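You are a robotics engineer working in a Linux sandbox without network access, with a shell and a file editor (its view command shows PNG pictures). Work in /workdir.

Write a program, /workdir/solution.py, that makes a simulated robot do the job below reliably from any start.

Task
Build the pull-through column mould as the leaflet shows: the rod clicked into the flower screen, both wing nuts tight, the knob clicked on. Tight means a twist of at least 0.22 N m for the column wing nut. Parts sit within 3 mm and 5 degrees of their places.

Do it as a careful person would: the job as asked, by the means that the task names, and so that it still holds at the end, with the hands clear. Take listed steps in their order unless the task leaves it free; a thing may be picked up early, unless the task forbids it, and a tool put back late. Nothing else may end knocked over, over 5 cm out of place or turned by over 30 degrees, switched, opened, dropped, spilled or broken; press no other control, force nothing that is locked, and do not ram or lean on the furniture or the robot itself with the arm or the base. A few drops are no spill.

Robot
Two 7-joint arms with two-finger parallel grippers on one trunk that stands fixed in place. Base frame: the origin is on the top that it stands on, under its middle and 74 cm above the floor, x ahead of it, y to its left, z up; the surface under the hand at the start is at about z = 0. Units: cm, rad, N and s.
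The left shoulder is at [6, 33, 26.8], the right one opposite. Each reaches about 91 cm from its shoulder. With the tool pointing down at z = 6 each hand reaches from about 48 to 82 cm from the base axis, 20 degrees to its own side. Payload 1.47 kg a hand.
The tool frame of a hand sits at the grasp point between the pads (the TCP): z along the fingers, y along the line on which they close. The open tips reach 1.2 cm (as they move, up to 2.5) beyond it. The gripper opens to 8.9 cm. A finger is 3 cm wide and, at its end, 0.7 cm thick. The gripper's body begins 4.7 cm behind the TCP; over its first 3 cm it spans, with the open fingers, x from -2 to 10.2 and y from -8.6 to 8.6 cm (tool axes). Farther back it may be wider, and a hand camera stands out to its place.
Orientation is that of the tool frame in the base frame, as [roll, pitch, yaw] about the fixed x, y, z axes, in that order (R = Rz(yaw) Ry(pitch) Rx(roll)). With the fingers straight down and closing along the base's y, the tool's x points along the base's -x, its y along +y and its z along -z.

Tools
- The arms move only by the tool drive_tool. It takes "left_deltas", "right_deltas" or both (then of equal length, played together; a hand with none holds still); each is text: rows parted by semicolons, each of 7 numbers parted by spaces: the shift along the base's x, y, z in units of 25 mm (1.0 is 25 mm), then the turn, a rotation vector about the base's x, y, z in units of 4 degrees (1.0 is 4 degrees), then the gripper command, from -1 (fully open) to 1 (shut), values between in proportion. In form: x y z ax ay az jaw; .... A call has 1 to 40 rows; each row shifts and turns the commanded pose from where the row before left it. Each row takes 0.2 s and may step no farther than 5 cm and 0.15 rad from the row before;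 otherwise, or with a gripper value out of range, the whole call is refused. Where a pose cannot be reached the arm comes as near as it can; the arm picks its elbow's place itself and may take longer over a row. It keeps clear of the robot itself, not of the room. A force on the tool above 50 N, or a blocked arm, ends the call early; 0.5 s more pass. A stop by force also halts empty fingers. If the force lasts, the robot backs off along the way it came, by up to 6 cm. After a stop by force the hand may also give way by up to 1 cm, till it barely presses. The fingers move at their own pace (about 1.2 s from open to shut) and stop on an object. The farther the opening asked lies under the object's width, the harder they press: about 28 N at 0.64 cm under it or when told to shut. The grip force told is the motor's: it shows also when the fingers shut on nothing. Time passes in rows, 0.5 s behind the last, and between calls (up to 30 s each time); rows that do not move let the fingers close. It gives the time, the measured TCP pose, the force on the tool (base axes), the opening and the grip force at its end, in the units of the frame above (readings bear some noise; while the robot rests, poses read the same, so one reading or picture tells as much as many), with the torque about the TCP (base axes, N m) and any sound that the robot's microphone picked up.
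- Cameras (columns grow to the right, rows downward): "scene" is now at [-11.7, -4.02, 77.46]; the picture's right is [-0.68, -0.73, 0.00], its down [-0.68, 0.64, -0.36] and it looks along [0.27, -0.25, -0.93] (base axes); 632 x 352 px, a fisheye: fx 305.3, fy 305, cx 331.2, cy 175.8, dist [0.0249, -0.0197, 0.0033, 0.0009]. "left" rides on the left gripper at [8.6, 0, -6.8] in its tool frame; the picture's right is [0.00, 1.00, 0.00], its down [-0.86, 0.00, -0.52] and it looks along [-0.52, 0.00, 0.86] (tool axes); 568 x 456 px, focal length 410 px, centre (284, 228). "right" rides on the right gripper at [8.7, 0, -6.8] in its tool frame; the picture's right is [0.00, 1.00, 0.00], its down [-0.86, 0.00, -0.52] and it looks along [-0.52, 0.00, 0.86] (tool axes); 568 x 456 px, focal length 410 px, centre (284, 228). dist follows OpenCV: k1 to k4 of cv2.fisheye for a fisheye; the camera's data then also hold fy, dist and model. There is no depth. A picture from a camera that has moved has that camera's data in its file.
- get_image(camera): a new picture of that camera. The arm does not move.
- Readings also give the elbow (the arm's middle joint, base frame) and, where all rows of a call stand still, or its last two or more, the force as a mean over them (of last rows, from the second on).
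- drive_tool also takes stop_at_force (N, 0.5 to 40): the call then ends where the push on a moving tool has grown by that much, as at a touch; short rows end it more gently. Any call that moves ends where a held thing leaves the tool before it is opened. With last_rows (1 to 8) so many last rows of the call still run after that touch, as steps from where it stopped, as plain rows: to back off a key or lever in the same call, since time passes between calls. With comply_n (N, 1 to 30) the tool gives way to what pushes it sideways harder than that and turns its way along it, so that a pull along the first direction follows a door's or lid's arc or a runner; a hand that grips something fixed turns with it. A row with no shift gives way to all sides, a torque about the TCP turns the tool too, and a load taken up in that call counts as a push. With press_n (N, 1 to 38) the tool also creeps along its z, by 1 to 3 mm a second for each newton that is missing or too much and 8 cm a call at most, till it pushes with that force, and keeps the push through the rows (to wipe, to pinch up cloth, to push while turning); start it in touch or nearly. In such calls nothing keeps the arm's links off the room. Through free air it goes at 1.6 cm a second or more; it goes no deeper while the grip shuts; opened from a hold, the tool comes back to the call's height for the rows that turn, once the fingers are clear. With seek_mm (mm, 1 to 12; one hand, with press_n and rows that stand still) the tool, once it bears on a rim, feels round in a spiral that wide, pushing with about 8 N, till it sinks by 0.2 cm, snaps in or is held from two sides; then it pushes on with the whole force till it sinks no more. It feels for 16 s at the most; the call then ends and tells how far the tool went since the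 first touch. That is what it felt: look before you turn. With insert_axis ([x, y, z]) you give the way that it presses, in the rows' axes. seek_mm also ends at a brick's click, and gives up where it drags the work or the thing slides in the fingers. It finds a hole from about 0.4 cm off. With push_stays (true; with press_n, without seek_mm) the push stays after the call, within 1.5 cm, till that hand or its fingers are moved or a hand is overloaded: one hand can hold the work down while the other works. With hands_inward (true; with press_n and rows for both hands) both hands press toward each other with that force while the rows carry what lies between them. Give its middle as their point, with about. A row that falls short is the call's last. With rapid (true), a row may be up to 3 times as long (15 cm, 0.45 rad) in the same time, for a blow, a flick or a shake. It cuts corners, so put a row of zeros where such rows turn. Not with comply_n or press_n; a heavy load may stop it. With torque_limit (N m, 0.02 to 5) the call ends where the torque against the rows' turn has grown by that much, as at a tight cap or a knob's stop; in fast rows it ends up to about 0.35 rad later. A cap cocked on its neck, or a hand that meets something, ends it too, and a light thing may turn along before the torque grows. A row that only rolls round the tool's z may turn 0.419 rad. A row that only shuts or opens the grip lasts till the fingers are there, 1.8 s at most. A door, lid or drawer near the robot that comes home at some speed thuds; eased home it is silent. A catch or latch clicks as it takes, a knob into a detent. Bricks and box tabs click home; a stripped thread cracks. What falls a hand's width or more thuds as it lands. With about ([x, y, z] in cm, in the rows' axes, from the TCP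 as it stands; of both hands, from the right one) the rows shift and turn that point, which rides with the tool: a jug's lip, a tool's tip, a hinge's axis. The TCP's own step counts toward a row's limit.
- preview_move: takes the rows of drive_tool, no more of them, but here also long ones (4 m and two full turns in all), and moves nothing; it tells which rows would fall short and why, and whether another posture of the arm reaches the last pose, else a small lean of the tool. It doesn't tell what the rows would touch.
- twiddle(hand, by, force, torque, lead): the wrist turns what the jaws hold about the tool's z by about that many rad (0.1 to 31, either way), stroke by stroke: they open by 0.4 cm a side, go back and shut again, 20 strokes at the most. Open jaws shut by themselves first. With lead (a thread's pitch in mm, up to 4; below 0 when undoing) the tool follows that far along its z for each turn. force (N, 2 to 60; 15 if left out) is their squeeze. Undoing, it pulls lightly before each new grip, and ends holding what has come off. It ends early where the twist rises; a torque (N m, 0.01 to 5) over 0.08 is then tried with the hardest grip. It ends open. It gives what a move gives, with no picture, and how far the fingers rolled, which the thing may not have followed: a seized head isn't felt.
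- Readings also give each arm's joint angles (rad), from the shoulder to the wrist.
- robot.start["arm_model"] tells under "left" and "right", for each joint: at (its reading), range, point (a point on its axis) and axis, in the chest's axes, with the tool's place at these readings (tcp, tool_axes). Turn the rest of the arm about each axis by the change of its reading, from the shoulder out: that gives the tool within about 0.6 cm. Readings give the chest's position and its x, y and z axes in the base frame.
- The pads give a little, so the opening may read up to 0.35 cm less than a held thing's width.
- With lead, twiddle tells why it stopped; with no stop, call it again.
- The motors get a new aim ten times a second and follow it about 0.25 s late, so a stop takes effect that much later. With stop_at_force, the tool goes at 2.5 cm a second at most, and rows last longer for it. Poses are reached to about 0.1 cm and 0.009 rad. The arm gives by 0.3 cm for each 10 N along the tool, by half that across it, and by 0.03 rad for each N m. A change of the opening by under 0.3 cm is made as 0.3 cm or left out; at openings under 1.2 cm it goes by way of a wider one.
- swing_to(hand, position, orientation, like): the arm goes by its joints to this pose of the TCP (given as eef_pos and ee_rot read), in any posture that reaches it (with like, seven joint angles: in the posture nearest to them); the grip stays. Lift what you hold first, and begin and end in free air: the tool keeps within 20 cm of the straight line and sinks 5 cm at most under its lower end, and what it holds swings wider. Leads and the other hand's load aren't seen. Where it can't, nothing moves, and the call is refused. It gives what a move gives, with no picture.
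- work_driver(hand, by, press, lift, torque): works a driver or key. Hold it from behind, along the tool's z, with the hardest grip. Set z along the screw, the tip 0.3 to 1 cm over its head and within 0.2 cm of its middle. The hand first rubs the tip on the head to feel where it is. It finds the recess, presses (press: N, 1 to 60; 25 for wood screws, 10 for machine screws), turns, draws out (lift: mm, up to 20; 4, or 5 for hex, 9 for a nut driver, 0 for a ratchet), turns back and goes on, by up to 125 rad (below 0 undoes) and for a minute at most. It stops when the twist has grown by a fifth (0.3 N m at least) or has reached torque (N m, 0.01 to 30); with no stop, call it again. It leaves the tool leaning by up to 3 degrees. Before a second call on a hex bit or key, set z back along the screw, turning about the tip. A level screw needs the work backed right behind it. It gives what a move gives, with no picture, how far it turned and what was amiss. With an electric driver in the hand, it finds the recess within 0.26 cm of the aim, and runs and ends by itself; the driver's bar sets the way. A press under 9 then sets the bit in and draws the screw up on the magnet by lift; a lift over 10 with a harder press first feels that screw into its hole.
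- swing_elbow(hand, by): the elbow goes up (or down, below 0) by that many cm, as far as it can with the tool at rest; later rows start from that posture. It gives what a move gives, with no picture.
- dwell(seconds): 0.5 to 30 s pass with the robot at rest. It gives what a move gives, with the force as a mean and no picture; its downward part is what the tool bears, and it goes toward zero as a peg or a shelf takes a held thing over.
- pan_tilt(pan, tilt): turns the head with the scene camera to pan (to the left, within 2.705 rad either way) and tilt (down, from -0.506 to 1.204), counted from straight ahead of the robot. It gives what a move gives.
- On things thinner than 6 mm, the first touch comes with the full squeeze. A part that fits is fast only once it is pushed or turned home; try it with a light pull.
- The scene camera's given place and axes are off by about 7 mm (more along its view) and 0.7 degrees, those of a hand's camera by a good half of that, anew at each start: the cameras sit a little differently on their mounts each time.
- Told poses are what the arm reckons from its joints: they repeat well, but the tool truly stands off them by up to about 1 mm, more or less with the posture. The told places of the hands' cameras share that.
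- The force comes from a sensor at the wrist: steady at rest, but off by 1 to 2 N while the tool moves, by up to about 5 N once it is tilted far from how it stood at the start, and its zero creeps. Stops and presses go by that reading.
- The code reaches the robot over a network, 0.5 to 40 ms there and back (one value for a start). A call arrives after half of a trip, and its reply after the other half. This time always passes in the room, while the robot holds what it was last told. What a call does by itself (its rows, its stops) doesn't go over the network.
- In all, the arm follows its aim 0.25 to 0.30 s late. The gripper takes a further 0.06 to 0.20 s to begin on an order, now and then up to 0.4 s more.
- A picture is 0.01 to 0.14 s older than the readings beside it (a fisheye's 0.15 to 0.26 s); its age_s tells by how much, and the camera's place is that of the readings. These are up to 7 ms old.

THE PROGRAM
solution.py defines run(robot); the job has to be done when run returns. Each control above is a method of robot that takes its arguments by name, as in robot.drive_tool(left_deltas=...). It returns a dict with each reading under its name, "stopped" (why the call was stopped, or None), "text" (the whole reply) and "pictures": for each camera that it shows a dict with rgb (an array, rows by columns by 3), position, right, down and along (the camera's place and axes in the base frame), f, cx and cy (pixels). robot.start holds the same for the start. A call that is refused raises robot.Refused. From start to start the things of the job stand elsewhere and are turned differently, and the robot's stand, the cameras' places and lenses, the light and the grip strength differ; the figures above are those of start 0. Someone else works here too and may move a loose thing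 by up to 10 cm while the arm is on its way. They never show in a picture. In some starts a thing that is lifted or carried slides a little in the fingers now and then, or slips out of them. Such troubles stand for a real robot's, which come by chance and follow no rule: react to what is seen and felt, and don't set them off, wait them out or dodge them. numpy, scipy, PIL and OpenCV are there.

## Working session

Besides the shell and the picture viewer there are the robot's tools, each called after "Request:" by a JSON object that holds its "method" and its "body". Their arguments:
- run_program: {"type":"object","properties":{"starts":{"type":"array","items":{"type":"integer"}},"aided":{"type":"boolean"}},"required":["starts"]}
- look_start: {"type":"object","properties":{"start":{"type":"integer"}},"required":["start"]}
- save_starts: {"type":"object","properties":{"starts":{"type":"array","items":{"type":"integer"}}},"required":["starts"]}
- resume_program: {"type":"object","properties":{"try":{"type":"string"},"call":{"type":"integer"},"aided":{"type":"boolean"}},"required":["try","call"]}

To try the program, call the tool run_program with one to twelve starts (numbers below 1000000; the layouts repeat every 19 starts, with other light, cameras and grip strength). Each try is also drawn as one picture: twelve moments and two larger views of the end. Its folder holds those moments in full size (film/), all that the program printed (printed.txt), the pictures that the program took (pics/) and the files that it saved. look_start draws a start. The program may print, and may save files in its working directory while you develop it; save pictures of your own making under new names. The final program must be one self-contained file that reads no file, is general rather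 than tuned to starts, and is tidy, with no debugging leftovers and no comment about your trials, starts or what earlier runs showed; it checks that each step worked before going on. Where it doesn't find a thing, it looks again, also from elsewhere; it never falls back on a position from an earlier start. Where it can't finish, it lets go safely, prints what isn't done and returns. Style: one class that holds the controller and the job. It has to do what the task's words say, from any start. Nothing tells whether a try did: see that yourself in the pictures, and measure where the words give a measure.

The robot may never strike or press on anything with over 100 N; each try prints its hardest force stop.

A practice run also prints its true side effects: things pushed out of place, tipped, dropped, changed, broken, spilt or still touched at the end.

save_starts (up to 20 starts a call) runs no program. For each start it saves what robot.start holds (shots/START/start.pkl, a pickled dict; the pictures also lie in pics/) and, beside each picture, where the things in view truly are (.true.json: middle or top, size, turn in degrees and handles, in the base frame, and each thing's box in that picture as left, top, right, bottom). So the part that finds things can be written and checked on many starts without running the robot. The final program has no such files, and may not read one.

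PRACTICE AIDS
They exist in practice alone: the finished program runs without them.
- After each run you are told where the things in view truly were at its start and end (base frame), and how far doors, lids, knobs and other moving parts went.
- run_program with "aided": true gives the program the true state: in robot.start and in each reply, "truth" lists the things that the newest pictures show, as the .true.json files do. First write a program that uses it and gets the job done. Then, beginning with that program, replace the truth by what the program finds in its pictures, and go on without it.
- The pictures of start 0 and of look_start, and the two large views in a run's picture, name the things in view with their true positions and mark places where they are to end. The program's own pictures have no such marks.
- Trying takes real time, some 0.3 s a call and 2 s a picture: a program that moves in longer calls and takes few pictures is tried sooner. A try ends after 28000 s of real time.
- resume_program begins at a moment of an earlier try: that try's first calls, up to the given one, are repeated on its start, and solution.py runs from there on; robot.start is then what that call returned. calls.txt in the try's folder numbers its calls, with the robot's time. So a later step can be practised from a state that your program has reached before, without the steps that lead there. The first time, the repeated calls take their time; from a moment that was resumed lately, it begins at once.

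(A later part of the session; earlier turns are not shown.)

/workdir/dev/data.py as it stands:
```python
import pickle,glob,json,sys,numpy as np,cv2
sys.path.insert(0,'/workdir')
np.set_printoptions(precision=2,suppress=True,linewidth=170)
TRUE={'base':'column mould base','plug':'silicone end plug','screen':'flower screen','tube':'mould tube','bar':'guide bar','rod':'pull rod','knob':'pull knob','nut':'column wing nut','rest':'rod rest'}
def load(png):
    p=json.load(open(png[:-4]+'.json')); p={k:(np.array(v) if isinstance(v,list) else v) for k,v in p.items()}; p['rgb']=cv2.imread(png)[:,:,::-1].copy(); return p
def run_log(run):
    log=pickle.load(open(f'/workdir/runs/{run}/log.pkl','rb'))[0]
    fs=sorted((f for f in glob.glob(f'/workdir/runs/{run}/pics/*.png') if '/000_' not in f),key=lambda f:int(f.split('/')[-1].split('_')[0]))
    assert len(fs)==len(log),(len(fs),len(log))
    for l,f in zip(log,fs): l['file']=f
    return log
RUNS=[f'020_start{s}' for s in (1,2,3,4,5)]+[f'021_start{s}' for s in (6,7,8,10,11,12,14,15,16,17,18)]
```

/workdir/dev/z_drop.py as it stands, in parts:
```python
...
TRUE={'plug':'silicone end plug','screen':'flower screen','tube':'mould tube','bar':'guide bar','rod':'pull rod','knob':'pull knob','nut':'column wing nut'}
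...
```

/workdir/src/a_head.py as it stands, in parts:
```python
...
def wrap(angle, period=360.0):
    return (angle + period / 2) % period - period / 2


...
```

Request:
{"method": "run_program", "body": {"starts": [11,16,44,56,42,45,46,47,48,49,69,70], "aided": true}}

```text
start 11: the program ran to its end; ended at 710 s after 545 calls; force stops 0; side effects: none; picture: runs/041_start11/film.png
truly, at the start (base frame, cm): column mould base middle [30.4, -7.0, 8.5], turned 177.0 degrees; silicone end plug middle [28.8, 18.6, 1.0], turned 90.0 degrees; flower screen middle [19.0, 10.9, 1.1], turned -81.0 degrees; mould tube middle [49.2, -9.6, 6.0], turned -78.0 degrees; guide bar middle [30.0, -21.1, 0.6], turned 48.0 degrees; pull rod middle [34.0, 7.7, 9.0], turned -125.0 degrees; pull knob middle [43.2, -28.0, 1.4], turned 73.0 degrees; column wing nut middle [39.8, -21.4, 1.0], turned 51.0 degrees; column wing nut middle [50.2, -20.8, 1.0], turned -64.0 degrees; column mould leaflet middle [64.2, -10.0, 13.3], turned -90.0 degrees; rod rest middle [34.0, 7.7, 1.8], turned -125.0 degrees; letter i block middle [29.8, 26.5, 1.2], turned -90.0 degrees
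truly, at the end (base frame, cm): column mould base middle [30.7, -8.1, 8.5], turned 167.0 degrees; silicone end plug middle [30.6, -8.1, 2.4], turned 46.0 degrees; flower screen middle [30.6, -8.1, 4.2], turned -140.0 degrees; mould tube middle [30.6, -8.1, 7.8], turned -106.0 degrees; guide bar middle [30.7, -8.0, 14.4], turned -14.0 degrees; pull rod middle [30.6, -8.1, 12.3], turned -156.0 degrees; pull knob middle [30.6, -8.1, 20.8], turned 104.0 degrees; column wing nut middle [24.8, -6.7, 16.0], turned -28.0 degrees; column wing nut middle [36.5, -9.5, 16.0], turned -61.0 degrees; rod rest middle [34.0, 7.7, 1.8], turned -125.0 degrees; holder arm middle [35.3, 83.3, 0.7], turned -180.0 degrees; kaolin dose jar middle [36.3, 71.5, 2.8], turned -90.0 degrees; column mould leaflet middle [64.2, -10.0, 13.3], turned -90.0 degrees
done 8 997

start 16: the program ran to its end; ended at 1020 s after 762 calls; force stops 0; side effects: none; picture: runs/041_start16/film.png
truly, at the start (base frame, cm): column mould base middle [36.1, -9.2, 8.5], turned 2.0 degrees; silicone end plug middle [21.1, -0.6, 1.0], turned -124.0 degrees; flower screen middle [35.3, 4.7, 1.1], turned 48.0 degrees; mould tube middle [42.0, 15.5, 6.0], turned 159.0 degrees; guide bar middle [55.6, -31.3, 0.6], turned 10.0 degrees; pull rod middle [45.7, 2.1, 9.0], turned -100.0 degrees; pull knob middle [43.3, -19.5, 1.4], turned 83.0 degrees; column wing nut middle [18.8, -15.7, 1.0], turned -118.0 degrees; column wing nut middle [30.4, -27.7, 1.0], turned 41.0 degrees; column mould leaflet middle [61.5, -5.2, 13.3], turned -91.0 degrees; rod rest middle [45.7, 2.1, 1.8], turned -100.0 degrees
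truly, at the end (base frame, cm): column mould base middle [35.7, -8.0, 8.5], turned -42.0 degrees; silicone end plug middle [35.7, -8.0, 2.4], turned 165.0 degrees; flower screen middle [35.7, -8.0, 4.2], turned -55.0 degrees; mould tube middle [35.7, -8.0, 7.8], turned 133.0 degrees; guide bar middle [35.7, -8.0, 14.4], turned -42.0 degrees; pull rod middle [35.7, -8.0, 12.3], turned -155.0 degrees; pull knob middle [35.7, -8.0, 20.8], turned 41.0 degrees; column wing nut middle [40.1, -12.1, 16.0], turned 93.0 degrees; column wing nut middle [31.2, -4.0, 16.0], turned -58.0 degrees; column mould leaflet middle [61.5, -5.2, 13.3], turned -91.0 degrees; rod rest middle [45.7, 2.1, 1.8], turned -100.0 degrees; holder arm middle [35.3, 83.3, 0.7], turned -180.0 degrees; kaolin dose jar middle [36.3, 71.5, 2.8], turned -90.0 degrees
Trying again: the bar slipped out of the fingers.
Trying again: the bar slipped out of the fingers.
done 8 1402

start 44: the program ran to its end; ended at 781 s after 606 calls; force stops 0; side effects: none; picture: runs/041_start44/film.png
truly, at the start (base frame, cm): column mould base middle [26.5, -33.4, 8.5], turned 174.0 degrees; silicone end plug middle [12.1, -16.0, 1.0], turned 86.0 degrees; flower screen middle [33.9, 2.4, 1.1], turned 98.0 degrees; mould tube middle [24.1, 1.6, 6.0], turned -114.0 degrees; pull rod middle [37.2, -7.0, 9.0], turned -126.0 degrees; pull knob middle [39.5, -39.3, 1.4], turned 133.0 degrees; column wing nut middle [26.1, -10.8, 1.0], turned -98.0 degrees; rod rest middle [37.2, -7.0, 1.8], turned -126.0 degrees; column mould leaflet middle [58.2, -30.3, 13.3], turned -87.0 degrees; soap stamp leaflet middle [51.7, 28.5, 13.3], turned -90.0 degrees; letter e block middle [24.8, 17.0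, 1.2], turned -90.0 degrees; letter k block middle [18.3, 11.5, 1.2], turned 90.0 degrees
truly, at the end (base frame, cm): column mould base middle [27.6, -31.8, 8.5], turned 131.0 degrees; silicone end plug middle [27.6, -31.8, 2.4], turned -97.0 degrees; flower screen middle [27.6, -31.8, 4.2], turned 33.0 degrees; mould tube middle [27.6, -31.8, 7.8], turned -133.0 degrees; guide bar middle [27.5, -31.8, 14.4], turned 131.0 degrees; pull rod middle [27.6, -31.8, 12.3], turned 142.0 degrees; pull knob middle [27.6, -31.8, 20.8], turned 114.0 degrees; column wing nut middle [31.6, -36.3, 16.0], turned -119.0 degrees; column wing nut middle [23.7, -27.3, 16.0], turned 60.0 degrees; blender stand base middle [31.8, 89.7, 1.5], turned -90.0 degrees; column mould leaflet middle [58.2, -30.3, 13.3], turned -87.0 degrees; stand blender shaft middle [21.8, 110.0, 9.0], turned -90.0 degrees
done 8 1162

start 56: the program ran to its end; ended at 854 s after 628 calls; force stops 0; side effects: none; picture: runs/041_start56/film.png
truly, at the start (base frame, cm): column mould base middle [15.3, 1.2, 8.5], turned 3.0 degrees; silicone end plug middle [16.7, -15.0, 1.0], turned -30.0 degrees; flower screen middle [13.5, 11.3, 1.1], turned 156.0 degrees; mould tube middle [39.4, 6.6, 6.0], turned -106.0 degrees; guide bar middle [35.3, -32.2, 0.6], turned -159.0 degrees; pull rod middle [28.3, -8.8, 9.0], turned -79.0 degrees; pull knob middle [14.7, -24.0, 1.4], turned 90.0 degrees; column wing nut middle [41.5, -21.1, 1.0], turned -48.0 degrees; column mould leaflet middle [57.4, -15.6, 13.3], turned -93.0 degrees; rod rest middle [28.3, -8.8, 1.8], turned -79.0 degrees
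truly, at the end (base frame, cm): column mould base middle [15.5, 0.5, 8.5], turned -5.0 degrees; silicone end plug middle [15.6, 0.5, 2.4], turned -65.0 degrees; flower screen middle [15.6, 0.5, 4.2], turned 104.0 degrees; mould tube middle [15.6, 0.6, 7.8], turned 13.0 degrees; guide bar middle [15.6, 0.6, 14.4], turned -5.0 degrees; pull rod middle [15.6, 0.5, 12.3], turned -56.0 degrees; pull knob middle [15.6, 0.5, 20.8], turned 85.0 degrees; column wing nut middle [21.5, 0.0, 16.0], turned 159.0 degrees; column wing nut middle [9.5, 1.0, 16.0], turned -52.0 degrees; rod rest middle [28.3, -8.8, 1.8], turned -79.0 degrees; letter k block middle [18.3, 26.5, 1.2], turned 90.0 degrees
done 8 1174

start 42: the program ran to its end; ended at 993 s after 771 calls; force stops 0; side effects: none; picture: runs/041_start42/film.png
truly, at the start (base frame, cm): column mould base middle [13.1, -14.5, 8.5], turned 170.0 degrees; silicone end plug middle [32.7, 6.2, 1.0], turned -44.0 degrees; flower screen middle [38.8, -18.8, 1.1], turned -66.0 degrees; mould tube middle [18.0, 12.1, 6.0], turned 114.0 degrees; guide bar middle [37.3, -38.6, 0.6], turned -165.0 degrees; pull rod middle [32.9, -3.1, 9.0], turned -114.0 degrees; column wing nut middle [17.3, -29.9, 1.0], turned 95.0 degrees; column mould leaflet middle [58.6, -12.0, 13.3], turned -92.0 degrees; rod rest middle [32.9, -3.1, 1.8], turned -114.0 degrees
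truly, at the end (base frame, cm): column mould base middle [13.2, -13.1, 8.5], turned 156.0 degrees; silicone end plug middle [13.2, -13.1, 2.4], turned -99.0 degrees; flower screen middle [13.2, -13.1, 4.2], turned -91.0 degrees; mould tube middle [13.2, -13.1, 7.8], turned 14.0 degrees; guide bar middle [13.1, -13.1, 14.4], turned 156.0 degrees; pull rod middle [13.2, -13.1, 12.3], turned -111.0 degrees; pull knob middle [13.2, -13.1, 20.8], turned -88.0 degrees; column wing nut middle [7.8, -10.6, 16.0], turned 167.0 degrees; column wing nut middle [18.7, -15.6, 16.0], turned -42.0 degrees; rod rest middle [32.9, -3.1, 1.8], turned -114.0 degrees
Trying again: row 1 steps farther than a row can; nothing moved.
done 8 1293

start 45: the program ran to its end; ended at 826 s after 628 calls; force stops 0; side effects: none; picture: runs/041_start45/film.png
truly, at the start (base frame, cm): column mould base middle [40.3, -19.6, 8.5], turned 38.0 degrees; silicone end plug middle [16.4, -7.9, 1.0], turned 84.0 degrees; flower screen middle [43.9, 7.5, 1.1], turned -50.0 degrees; mould tube middle [34.5, -2.4, 6.0], turned -20.0 degrees; guide bar middle [24.1, -38.1, 0.6], turned -31.0 degrees; pull rod middle [42.6, -5.6, 9.0], turned -91.0 degrees; pull knob middle [34.1, -33.4, 1.4], turned 84.0 degrees; column wing nut middle [45.6, -34.8, 1.0], turned 149.0 degrees; rod rest middle [42.6, -5.6, 1.8], turned -91.0 degrees; column mould leaflet middle [64.3, -17.9, 13.3], turned -90.0 degrees; letter i block middle [29.8, 16.5, 1.2], turned -90.0 degrees; letter k block middle [23.3, 16.5, 1.2], turned 90.0 degrees; letter e block middle [29.8, 22.0, 1.2], turned -90.0 degrees; letter o block middle [23.3, 22.0, 1.2], turned -90.0 degrees
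truly, at the end (base frame, cm): column mould base middle [39.8, -19.0, 8.5], turned 8.0 degrees; silicone end plug middle [39.8, -19.1, 2.4], turned 64.0 degrees; flower screen middle [39.8, -19.1, 4.2], turned -86.0 degrees; mould tube middle [39.8, -19.1, 7.8], turned -56.0 degrees; guide bar middle [39.8, -19.0, 14.4], turned 8.0 degrees; pull rod middle [39.8, -19.1, 12.3], turned -128.0 degrees; pull knob middle [39.8, -19.1, 20.8], turned 124.0 degrees; column wing nut middle [33.9, -19.9, 16.0], turned 113.0 degrees; column wing nut middle [45.8, -18.2, 16.0], turned 89.0 degrees; column mould leaflet middle [64.3, -17.9, 13.3], turned -90.0 degrees; rod rest middle [42.6, -5.6, 1.8], turned -91.0 degrees; holder arm middle [35.3, 73.3, 0.7], turned 180.0 degrees; blender stand base middle [36.8, 94.7, 1.5], turned -90.0 degrees
done 8 1166

start 46: the program ran to its end; ended at 826 s after 665 calls; force stops 0; side effects: none; picture: runs/041_start46/film.png
truly, at the start (base frame, cm): column mould base middle [34.0, -26.9, 8.5], turned -108.0 degrees; silicone end plug middle [9.8, -11.2, 1.0], turned 79.0 degrees; flower screen middle [13.7, -25.2, 1.1], turned -65.0 degrees; mould tube middle [30.2, 3.7, 6.0], turned 36.0 degrees; guide bar middle [46.1, -37.6, 0.6], turned 98.0 degrees; pull rod middle [42.7, -10.4, 9.0], turned -97.0 degrees; pull knob middle [16.5, -17.6, 1.4], turned 12.0 degrees; column wing nut middle [23.1, -31.5, 1.0], turned -96.0 degrees; column wing nut middle [32.2, -40.5, 1.0], turned 16.0 degrees; rod rest middle [42.7, -10.4, 1.8], turned -97.0 degrees; column mould leaflet middle [59.8, -25.2, 13.3], turned -91.0 degrees; soap stamp leaflet middle [51.7, 28.5, 13.3], turned -90.0 degrees; letter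 e block middle [24.8, 17.0, 1.2], turned -90.0 degrees; letter k block middle [18.3, 11.5, 1.2], turned 90.0 degrees; letter o block middle [18.3, 17.0, 1.2], turned -90.0 degrees
truly, at the end (base frame, cm): column mould base middle [33.5, -26.8, 8.5], turned -122.0 degrees; silicone end plug middle [33.5, -26.8, 2.4], turned -88.0 degrees; flower screen middle [33.4, -26.8, 4.2], turned -141.0 degrees; mould tube middle [33.5, -26.8, 7.8], turned 18.0 degrees; guide bar middle [33.4, -26.8, 14.4], turned -122.0 degrees; pull rod middle [33.4, -26.8, 12.3], turned -132.0 degrees; pull knob middle [33.4, -26.8, 20.8], turned -35.0 degrees; column wing nut middle [36.7, -21.7, 16.0], turned 110.0 degrees; column wing nut middle [30.3, -31.8, 16.0], turned -84.0 degrees; column mould leaflet middle [59.8, -25.2, 13.3], turned -91.0 degrees; blender stand base middle [31.8, 89.7, 1.5], turned -90.0 degrees; rod rest middle [42.7, -10.4, 1.8], turned -97.0 degrees; stand blender shaft middle [21.8, 110.0, 9.0], turned -90.0 degrees
done 8 1186

start 47: the program ran to its end; ended at 866 s after 676 calls; force stops 0; side effects: none; picture: runs/041_start47/film.png
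truly, at the start (base frame, cm): column mould base middle [19.9, -8.6, 8.5], turned -100.0 degrees; silicone end plug middle [35.4, -21.9, 1.0], turned -57.0 degrees; flower screen middle [44.9, -29.6, 1.1], turned -70.0 degrees; mould tube middle [36.8, 15.3, 6.0], turned 87.0 degrees; guide bar middle [29.5, -30.4, 0.6], turned -172.0 degrees; pull rod middle [45.1, 0.5, 9.0], turned -103.0 degrees; pull knob middle [46.4, -11.6, 1.4], turned 79.0 degrees; column wing nut middle [16.0, -28.3, 1.0], turned -67.0 degrees; column wing nut middle [44.8, -5.2, 1.0], turned -16.0 degrees; rod rest middle [45.1, 0.5, 1.8], turned -103.0 degrees; column mould leaflet middle [63.8, -13.0, 13.3], turned -89.0 degrees
truly, at the end (base frame, cm): column mould base middle [19.7, -8.5, 8.5], turned -103.0 degrees; silicone end plug middle [19.7, -8.5, 2.4], turned 35.0 degrees; flower screen middle [19.7, -8.5, 4.2], turned 23.0 degrees; mould tube middle [19.7, -8.5, 7.8], turned 118.0 degrees; guide bar middle [19.8, -8.5, 14.4], turned -104.0 degrees; pull rod middle [19.7, -8.5, 12.3], turned -86.0 degrees; pull knob middle [19.7, -8.5, 20.8], turned 95.0 degrees; column wing nut middle [18.3, -14.3, 16.0], turned -12.0 degrees; column wing nut middle [21.1, -2.6, 16.0], turned -12.0 degrees; holder arm middle [35.3, 83.3, 0.7], turned -180.0 degrees; kaolin dose jar middle [36.3, 71.5, 2.8], turned -90.0 degrees
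done 8 1202

start 48: the program ran to its end; ended at 886 s after 676 calls; force stops 0; side effects: none; picture: runs/041_start48/film.png
truly, at the start (base frame, cm): column mould base middle [33.2, -33.9, 8.5], turned -81.0 degrees; silicone end plug middle [25.8, -4.3, 1.0], turned 100.0 degrees; flower screen middle [51.7, -4.6, 1.1], turned -75.0 degrees; mould tube middle [37.9, -16.2, 6.0], turned -31.0 degrees; pull rod middle [47.1, -13.6, 9.0], turned -75.0 degrees; column wing nut middle [33.5, -53.8, 1.0], turned 0.0 degrees; rod rest middle [47.1, -13.6, 1.8], turned -75.0 degrees; soap stamp leaflet middle [56.7, 23.5, 13.3], turned -90.0 degrees; letter i block middle [29.8, 6.5, 1.2], turned -90.0 degrees; letter e block middle [29.8, 12.0, 1.2], turned -90.0 degrees; letter k block middle [23.3, 6.5, 1.2], turned 90.0 degrees; column mould leaflet middle [62.5, -31.8, 13.3], turned -93.0 degrees; letter o block middle [23.3, 12.0, 1.2], turned -90.0 degrees; stamp holder middle [26.8, 23.5, 1.8], turned -90.0 degrees; lock wedge middle [34.3, 29.5, 1.1], turned -90.0 degrees
truly, at the end (base frame, cm): column mould base middle [35.6, -34.2, 8.5], turned -117.0 degrees; silicone end plug middle [35.6, -34.2, 2.4], turned 73.0 degrees; flower screen middle [35.6, -34.1, 4.2], turned -176.0 degrees; mould tube middle [35.6, -34.2, 7.8], turned -159.0 degrees; guide bar middle [35.6, -34.2, 14.4], turned 63.0 degrees; pull rod middle [35.6, -34.1, 12.3], turned -146.0 degrees; pull knob middle [35.6, -34.1, 20.8], turned 25.0 degrees; column wing nut middle [32.9, -39.5, 16.0], turned -142.0 degrees; column wing nut middle [38.3, -28.8, 16.0], turned -102.0 degrees; column mould leaflet middle [62.5, -31.8, 13.3], turned -93.0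 degrees; blender stand base middle [36.8, 84.7, 1.5], turned -90.0 degrees; rod rest middle [47.1, -13.6, 1.8], turned -75.0 degrees
done 8 1285

start 49: the program ran to its end; ended at 808 s after 584 calls; force stops 0; side effects: none; picture: runs/041_start49/film.png
truly, at the start (base frame, cm): column mould base middle [30.4, -7.0, 8.5], turned 177.0 degrees; silicone end plug middle [28.8, 18.6, 1.0], turned 90.0 degrees; flower screen middle [19.0, 10.9, 1.1], turned -81.0 degrees; mould tube middle [49.2, -9.6, 6.0], turned -78.0 degrees; guide bar middle [30.0, -21.1, 0.6], turned 48.0 degrees; pull rod middle [34.0, 7.7, 9.0], turned -125.0 degrees; pull knob middle [43.2, -28.0, 1.4], turned 73.0 degrees; column wing nut middle [39.8, -21.4, 1.0], turned 51.0 degrees; rod rest middle [34.0, 7.7, 1.8], turned -125.0 degrees; column mould leaflet middle [64.2, -10.0, 13.3], turned -90.0 degrees; letter i block middle [29.8, 26.5, 1.2], turned -90.0 degrees; letter k block middle [23.3, 26.5, 1.2], turned 90.0 degrees; letter e block middle [29.8, 32.0, 1.2], turned -90.0 degrees; letter o block middle [23.3, 32.0, 1.2], turned -90.0 degrees; soap stamp leaflet middle [56.7, 43.5, 13.3], turned -90.0 degrees
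truly, at the end (base frame, cm): column mould base middle [30.4, -7.0, 8.5], turned 176.0 degrees; silicone end plug middle [30.4, -7.0, 2.4], turned 56.0 degrees; flower screen middle [30.4, -7.0, 4.2], turned -70.0 degrees; mould tube middle [30.4, -7.0, 7.8], turned -37.0 degrees; guide bar middle [30.4, -7.0, 14.4], turned 176.0 degrees; pull rod middle [30.4, -7.0, 12.3], turned -143.0 degrees; pull knob middle [30.4, -7.0, 20.8], turned 70.0 degrees; column wing nut middle [36.4, -7.4, 16.0], turned 56.0 degrees; column wing nut middle [24.5, -6.5, 16.0], turned -139.0 degrees; rod rest middle [34.0, 7.7, 1.8], turned -125.0 degrees; column mould leaflet middle [64.2, -10.0, 13.3], turned -90.0 degrees
done 8 1087

start 69: the program ran to its end; ended at 730 s after 574 calls; force stops 0; side effects: none; picture: runs/041_start69/film.png
truly, at the start (base frame, cm): column mould base middle [37.2, -27.3, 8.5], turned -141.0 degrees; silicone end plug middle [18.6, -14.2, 1.0], turned 10.0 degrees; flower screen middle [20.2, 4.7, 1.1], turned -68.0 degrees; mould tube middle [43.5, -3.3, 6.0], turned 85.0 degrees; guide bar middle [21.9, -28.1, 0.6], turned -78.0 degrees; pull rod middle [33.8, -10.0, 9.0], turned -116.0 degrees; pull knob middle [45.4, -14.9, 1.4], turned 163.0 degrees; column wing nut middle [37.8, -43.8, 1.0], turned 51.0 degrees; rod rest middle [33.8, -10.0, 1.8], turned -116.0 degrees; column mould leaflet middle [64.2, -20.8, 13.3], turned -88.0 degrees; letter e block middle [29.8, 22.0, 1.2], turned -90.0 degrees; letter k block middle [23.3, 16.5, 1.2], turned 90.0 degrees; letter o block middle [23.3, 22.0, 1.2], turned -90.0 degrees; soap stamp leaflet middle [56.7, 33.5, 13.3], turned -90.0 degrees
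truly, at the end (base frame, cm): column mould base middle [37.1, -26.9, 8.5], turned -147.0 degrees; silicone end plug middle [37.1, -27.0, 2.4], turned 13.0 degrees; flower screen middle [37.1, -26.9, 4.2], turned -140.0 degrees; mould tube middle [37.1, -27.0, 7.8], turned 73.0 degrees; guide bar middle [37.1, -26.9, 14.4], turned -147.0 degrees; pull rod middle [37.1, -26.9, 12.3], turned -158.0 degrees; pull knob middle [37.1, -26.9, 20.8], turned 151.0 degrees; column wing nut middle [42.1, -23.7, 16.0], turned -78.0 degrees; column wing nut middle [32.0, -30.2, 16.0], turned -72.0 degrees; column mould leaflet middle [64.2, -20.8, 13.3], turned -88.0 degrees; rod rest middle [33.8, -10.0, 1.8], turned -116.0 degrees; holder arm middle [35.3, 73.3, 0.7], turned -180.0 degrees; blender stand base middle [36.8, 94.8, 1.5], turned -90.0 degrees
done 8 1036

start 70: the program ran to its end; ended at 795 s after 607 calls; force stops 0; side effects: none; picture: runs/041_start70/film.png
truly, at the start (base frame, cm): column mould base middle [34.3, -7.4, 8.5], turned -5.0 degrees; silicone end plug middle [18.1, 1.6, 1.0], turned -73.0 degrees; flower screen middle [33.7, -26.7, 1.1], turned -29.0 degrees; mould tube middle [19.5, 16.2, 6.0], turned 159.0 degrees; guide bar middle [40.3, -22.3, 0.6], turned 91.0 degrees; pull rod middle [38.6, 8.4, 9.0], turned -78.0 degrees; pull knob middle [15.6, -13.1, 1.4], turned -141.0 degrees; column wing nut middle [44.7, -34.8, 1.0], turned 119.0 degrees; column wing nut middle [45.8, -24.6, 1.0], turned -172.0 degrees; column mould leaflet middle [59.2, -10.0, 13.3], turned -90.0 degrees; rod rest middle [38.6, 8.4, 1.8], turned -78.0 degrees
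truly, at the end (base frame, cm): column mould base middle [34.5, -5.4, 8.5], turned -34.0 degrees; silicone end plug middle [34.5, -5.4, 2.4], turned -123.0 degrees; flower screen middle [34.5, -5.4, 4.2], turned -48.0 degrees; mould tube middle [34.5, -5.4, 7.8], turned 64.0 degrees; guide bar middle [34.5, -5.4, 14.4], turned 145.0 degrees; pull rod middle [34.5, -5.4, 12.3], turned -113.0 degrees; pull knob middle [34.5, -5.4, 20.8], turned -160.0 degrees; column wing nut middle [39.5, -8.8, 16.0], turned 109.0 degrees; column wing nut middle [29.6, -2.1, 16.0], turned 144.0 degrees; column mould leaflet middle [59.2, -10.0, 13.3], turned -90.0 degrees; rod rest middle [38.6, 8.4, 1.8], turned -78.0 degrees; oats dose jar middle [39.8, 71.5, 2.8], turned -90.0 degrees
done 8 1164
```

```bash
cd /workdir/dev; cat > t55.py <<'EOF'
# strokes of tighten: t55.py [-v] RUNPREFIXES
from v1 import *
v='-v' in sys.argv
for r in sorted(sum([glob.glob(f'/workdir/runs/{p}*') for p in sys.argv[1:]],[])):
    r=r.split('/')[-1]
    steps=pickle.load(open(f'/workdir/runs/{r}/log.pkl','rb'))[1]; out=[]
    for e in [i for i,s in enumerate(steps) for t in s.get('trace',[]) if t[0]=='tight']:
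        b=max(i for i in range(e) if steps[i]['w']>4); xy=steps[e]['tool'][:2,3]
        B=lambda s:[o for o in s['truth'] if o['name']==TRUE['base']][0]['yaw']
        yaw=lambda s:min((o for o in s['truth'] if o['name']==TRUE['nut']),key=lambda o:np.linalg.norm(o['centre'][:2]-xy))['yaw']-B(s)
        g=[i for i,s in enumerate(steps[:b]) for t in s.get('trace',[]) if t[0]=='gap'][-1]; y0=yaw(steps[g])
        if not out or g!=lg: out.append('|')
        lg=g
        out.append(f"{wrap(y0-yaw(steps[e])):.0f}:{[t for t in steps[e]['trace'] if t[0]=='tight'][0][2]:.2f}(b{wrap(B(steps[b])-B(steps[e])):.0f})")
        if v:
            print(r,steps[b]['t'])
            for i in range(b+1,e+1):
                s=steps[i]
                if not np.allclose(s['aim'],steps[i+1]['aim']) and s['T'][2]>0.2: print(f"  {wrap(y0-yaw(s)):.0f} b{wrap(B(steps[b])-B(s)):.0f}",np.round(s['T'],2),np.round(s['F']),s['w'],s['tool'][2,3].round(2))
    print(r,*out)
EOF
python3 t55.py 041; python3 t55.py -v 041_start44 | head -50; grep -B3 -A1 -i "refus" ../runs/041_start42/calls.txt | cut -c1-200 | head
```

```text
041_start11 | 77:1.02(b0) | 75:0.94(b10)
041_start16 | 70:0.90(b0) 75:0.93(b26) | 71:0.89(b0) 76:0.89(b16)
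041_start42 | 75:0.90(b0) 78:0.92(b0) 80:0.89(b0) | 73:0.90(b0) 78:0.89(b14)
041_start44 | 71:0.68(b12) | 78:0.94(b1) 85:0.79(b30)
041_start45 | 79:0.98(b1) 84:0.82(b18) | 76:0.86(b10)
041_start46 | 78:0.95(b6) 83:0.96(b5) | 77:0.96(b4) 79:0.97(b0) 81:0.82(b0)
041_start47 | 69:0.86(b0) 71:0.82(b3) 73:0.71(b0) | 71:0.85(b0) 72:0.85(b0) 74:0.69(b0)
041_start48 | 76:0.89(b6) | 79:0.98(b1) 84:0.71(b29)
041_start49 | 76:1.00(b0) | 75:1.01(b1)
041_start56 | 76:1.02(b0) | 77:0.93(b8)
041_start69 | 76:0.99(b2) 80:0.99(b4) | 75:1.01(b0)
041_start70 | 77:0.97(b1) 81:0.78(b24) | 77:0.89(b5)
041_start44 447.8
  32 b0 [-0.02 -0.02  0.32] [-2.  1. 13.] 1.58 17.99
  38 b0 [-0.05  0.09  0.25] [ 1. -1. 13.] 1.58 17.96
  45 b0 [0.09 0.32 0.44] [-2.  0. 15.] 1.58 17.92
  51 b0 [-0.09  0.06  0.6 ] [ 0. -2. 14.] 1.65 17.89
  55 b0 [-0.28 -0.04  0.64] [-0. -1. 15.] 1.65 17.87
  59 b0 [0.05 0.12 0.57] [-2.  0. 15.] 1.65 17.84
  63 b0 [-0.26  0.01  0.62] [-2.  0. 14.] 1.65 17.82
  65 b2 [-0.2  -0.09  0.57] [ 3.  2. 13.] 1.65 17.8
  67 b3 [0.24 0.15 0.69] [ 3.  1. 12.] 1.68 17.78
  67 b8 [0.01 0.03 0.58] [ 6.  0. 10.] 1.65 17.75
  70 b9 [-0.03  0.05  0.56] [ 3. -2. 12.] 1.68 17.73
  71 b12 [-0.22  0.03  0.6 ] [ 4.  1. 11.] 1.65 17.73
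041_start44 643.5
  29 b0 [-0.01  0.11  0.23] [-1. -0. 14.] 1.58 18.14
  35 b0 [-0.09  0.09  0.32] [-1. -0. 14.] 1.58 18.12
  41 b0 [-0.1   0.11  0.42] [-1.  0. 14.] 1.65 18.11
  47 b0 [0.05 0.33 0.48] [-0. -1. 14.] 1.65 18.1
  51 b0 [-0.11  0.16  0.53] [-0. -0. 14.] 1.65 18.09
  55 b0 [0.02 0.22 0.66] [-1. -2. 14.] 1.65 18.08
  58 b0 [-0.05  0.24  0.65] [-0. -1. 14.] 1.65 18.07
  62 b0 [-0.06  0.18  0.74] [-1. -2. 14.] 1.68 18.06
  65 b0 [0.02 0.24 0.82] [-4. -0. 15.] 1.72 18.01
  69 b0 [0.   0.14 0.82] [ 0.  1. 14.] 1.72 18.0
  73 b0 [0.13 0.18 0.92] [-1. -1. 14.] 1.72 17.99
  76 b0 [0.08 0.15 0.92] [-1.  0. 16.] 1.75 17.97
  78 b1 [0.13 0.12 0.93] [ 1.  0. 13.] 1.85 17.93
041_start44 706.0
  78 b0 [0.07 0.22 0.31] [-5. -1. 12.] 1.55 17.97
  79 b3 [0.07 0.18 0.55] [-5. -1. 13.] 1.65 17.94
  80 b6 [-0.02  0.21  0.65] [-5. -2. 15.] 1.68 17.91
  81 b9 [0.19 0.21 0.76] [-5.  1. 16.] 1.68 17.89
  81 b13 [0.17 0.18 0.7 ] [-5. -1. 14.] 1.68 17.88
  82 b15 [0.06 0.19 0.73] [-4.  0. 14.] 1.68 17.87
  83 b19 [0.16 0.17 0.6 ] [-6.  3. 15.] 1.68 17.84
  84 b22 [0.14 0.1  0.68] [-5. -2. 15.] 1.68 17.82
  84 b26 [0.18 0.08 0.61] [-4.  2. 15.] 1.68 17.8
  85 b30 [0.22 0.11 0.48] [-6.  2. 16.] 1.65 17.77
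041_start44 | 71:0.68(b12) | 78:0.94(b1) 85:0.79(b30)
```

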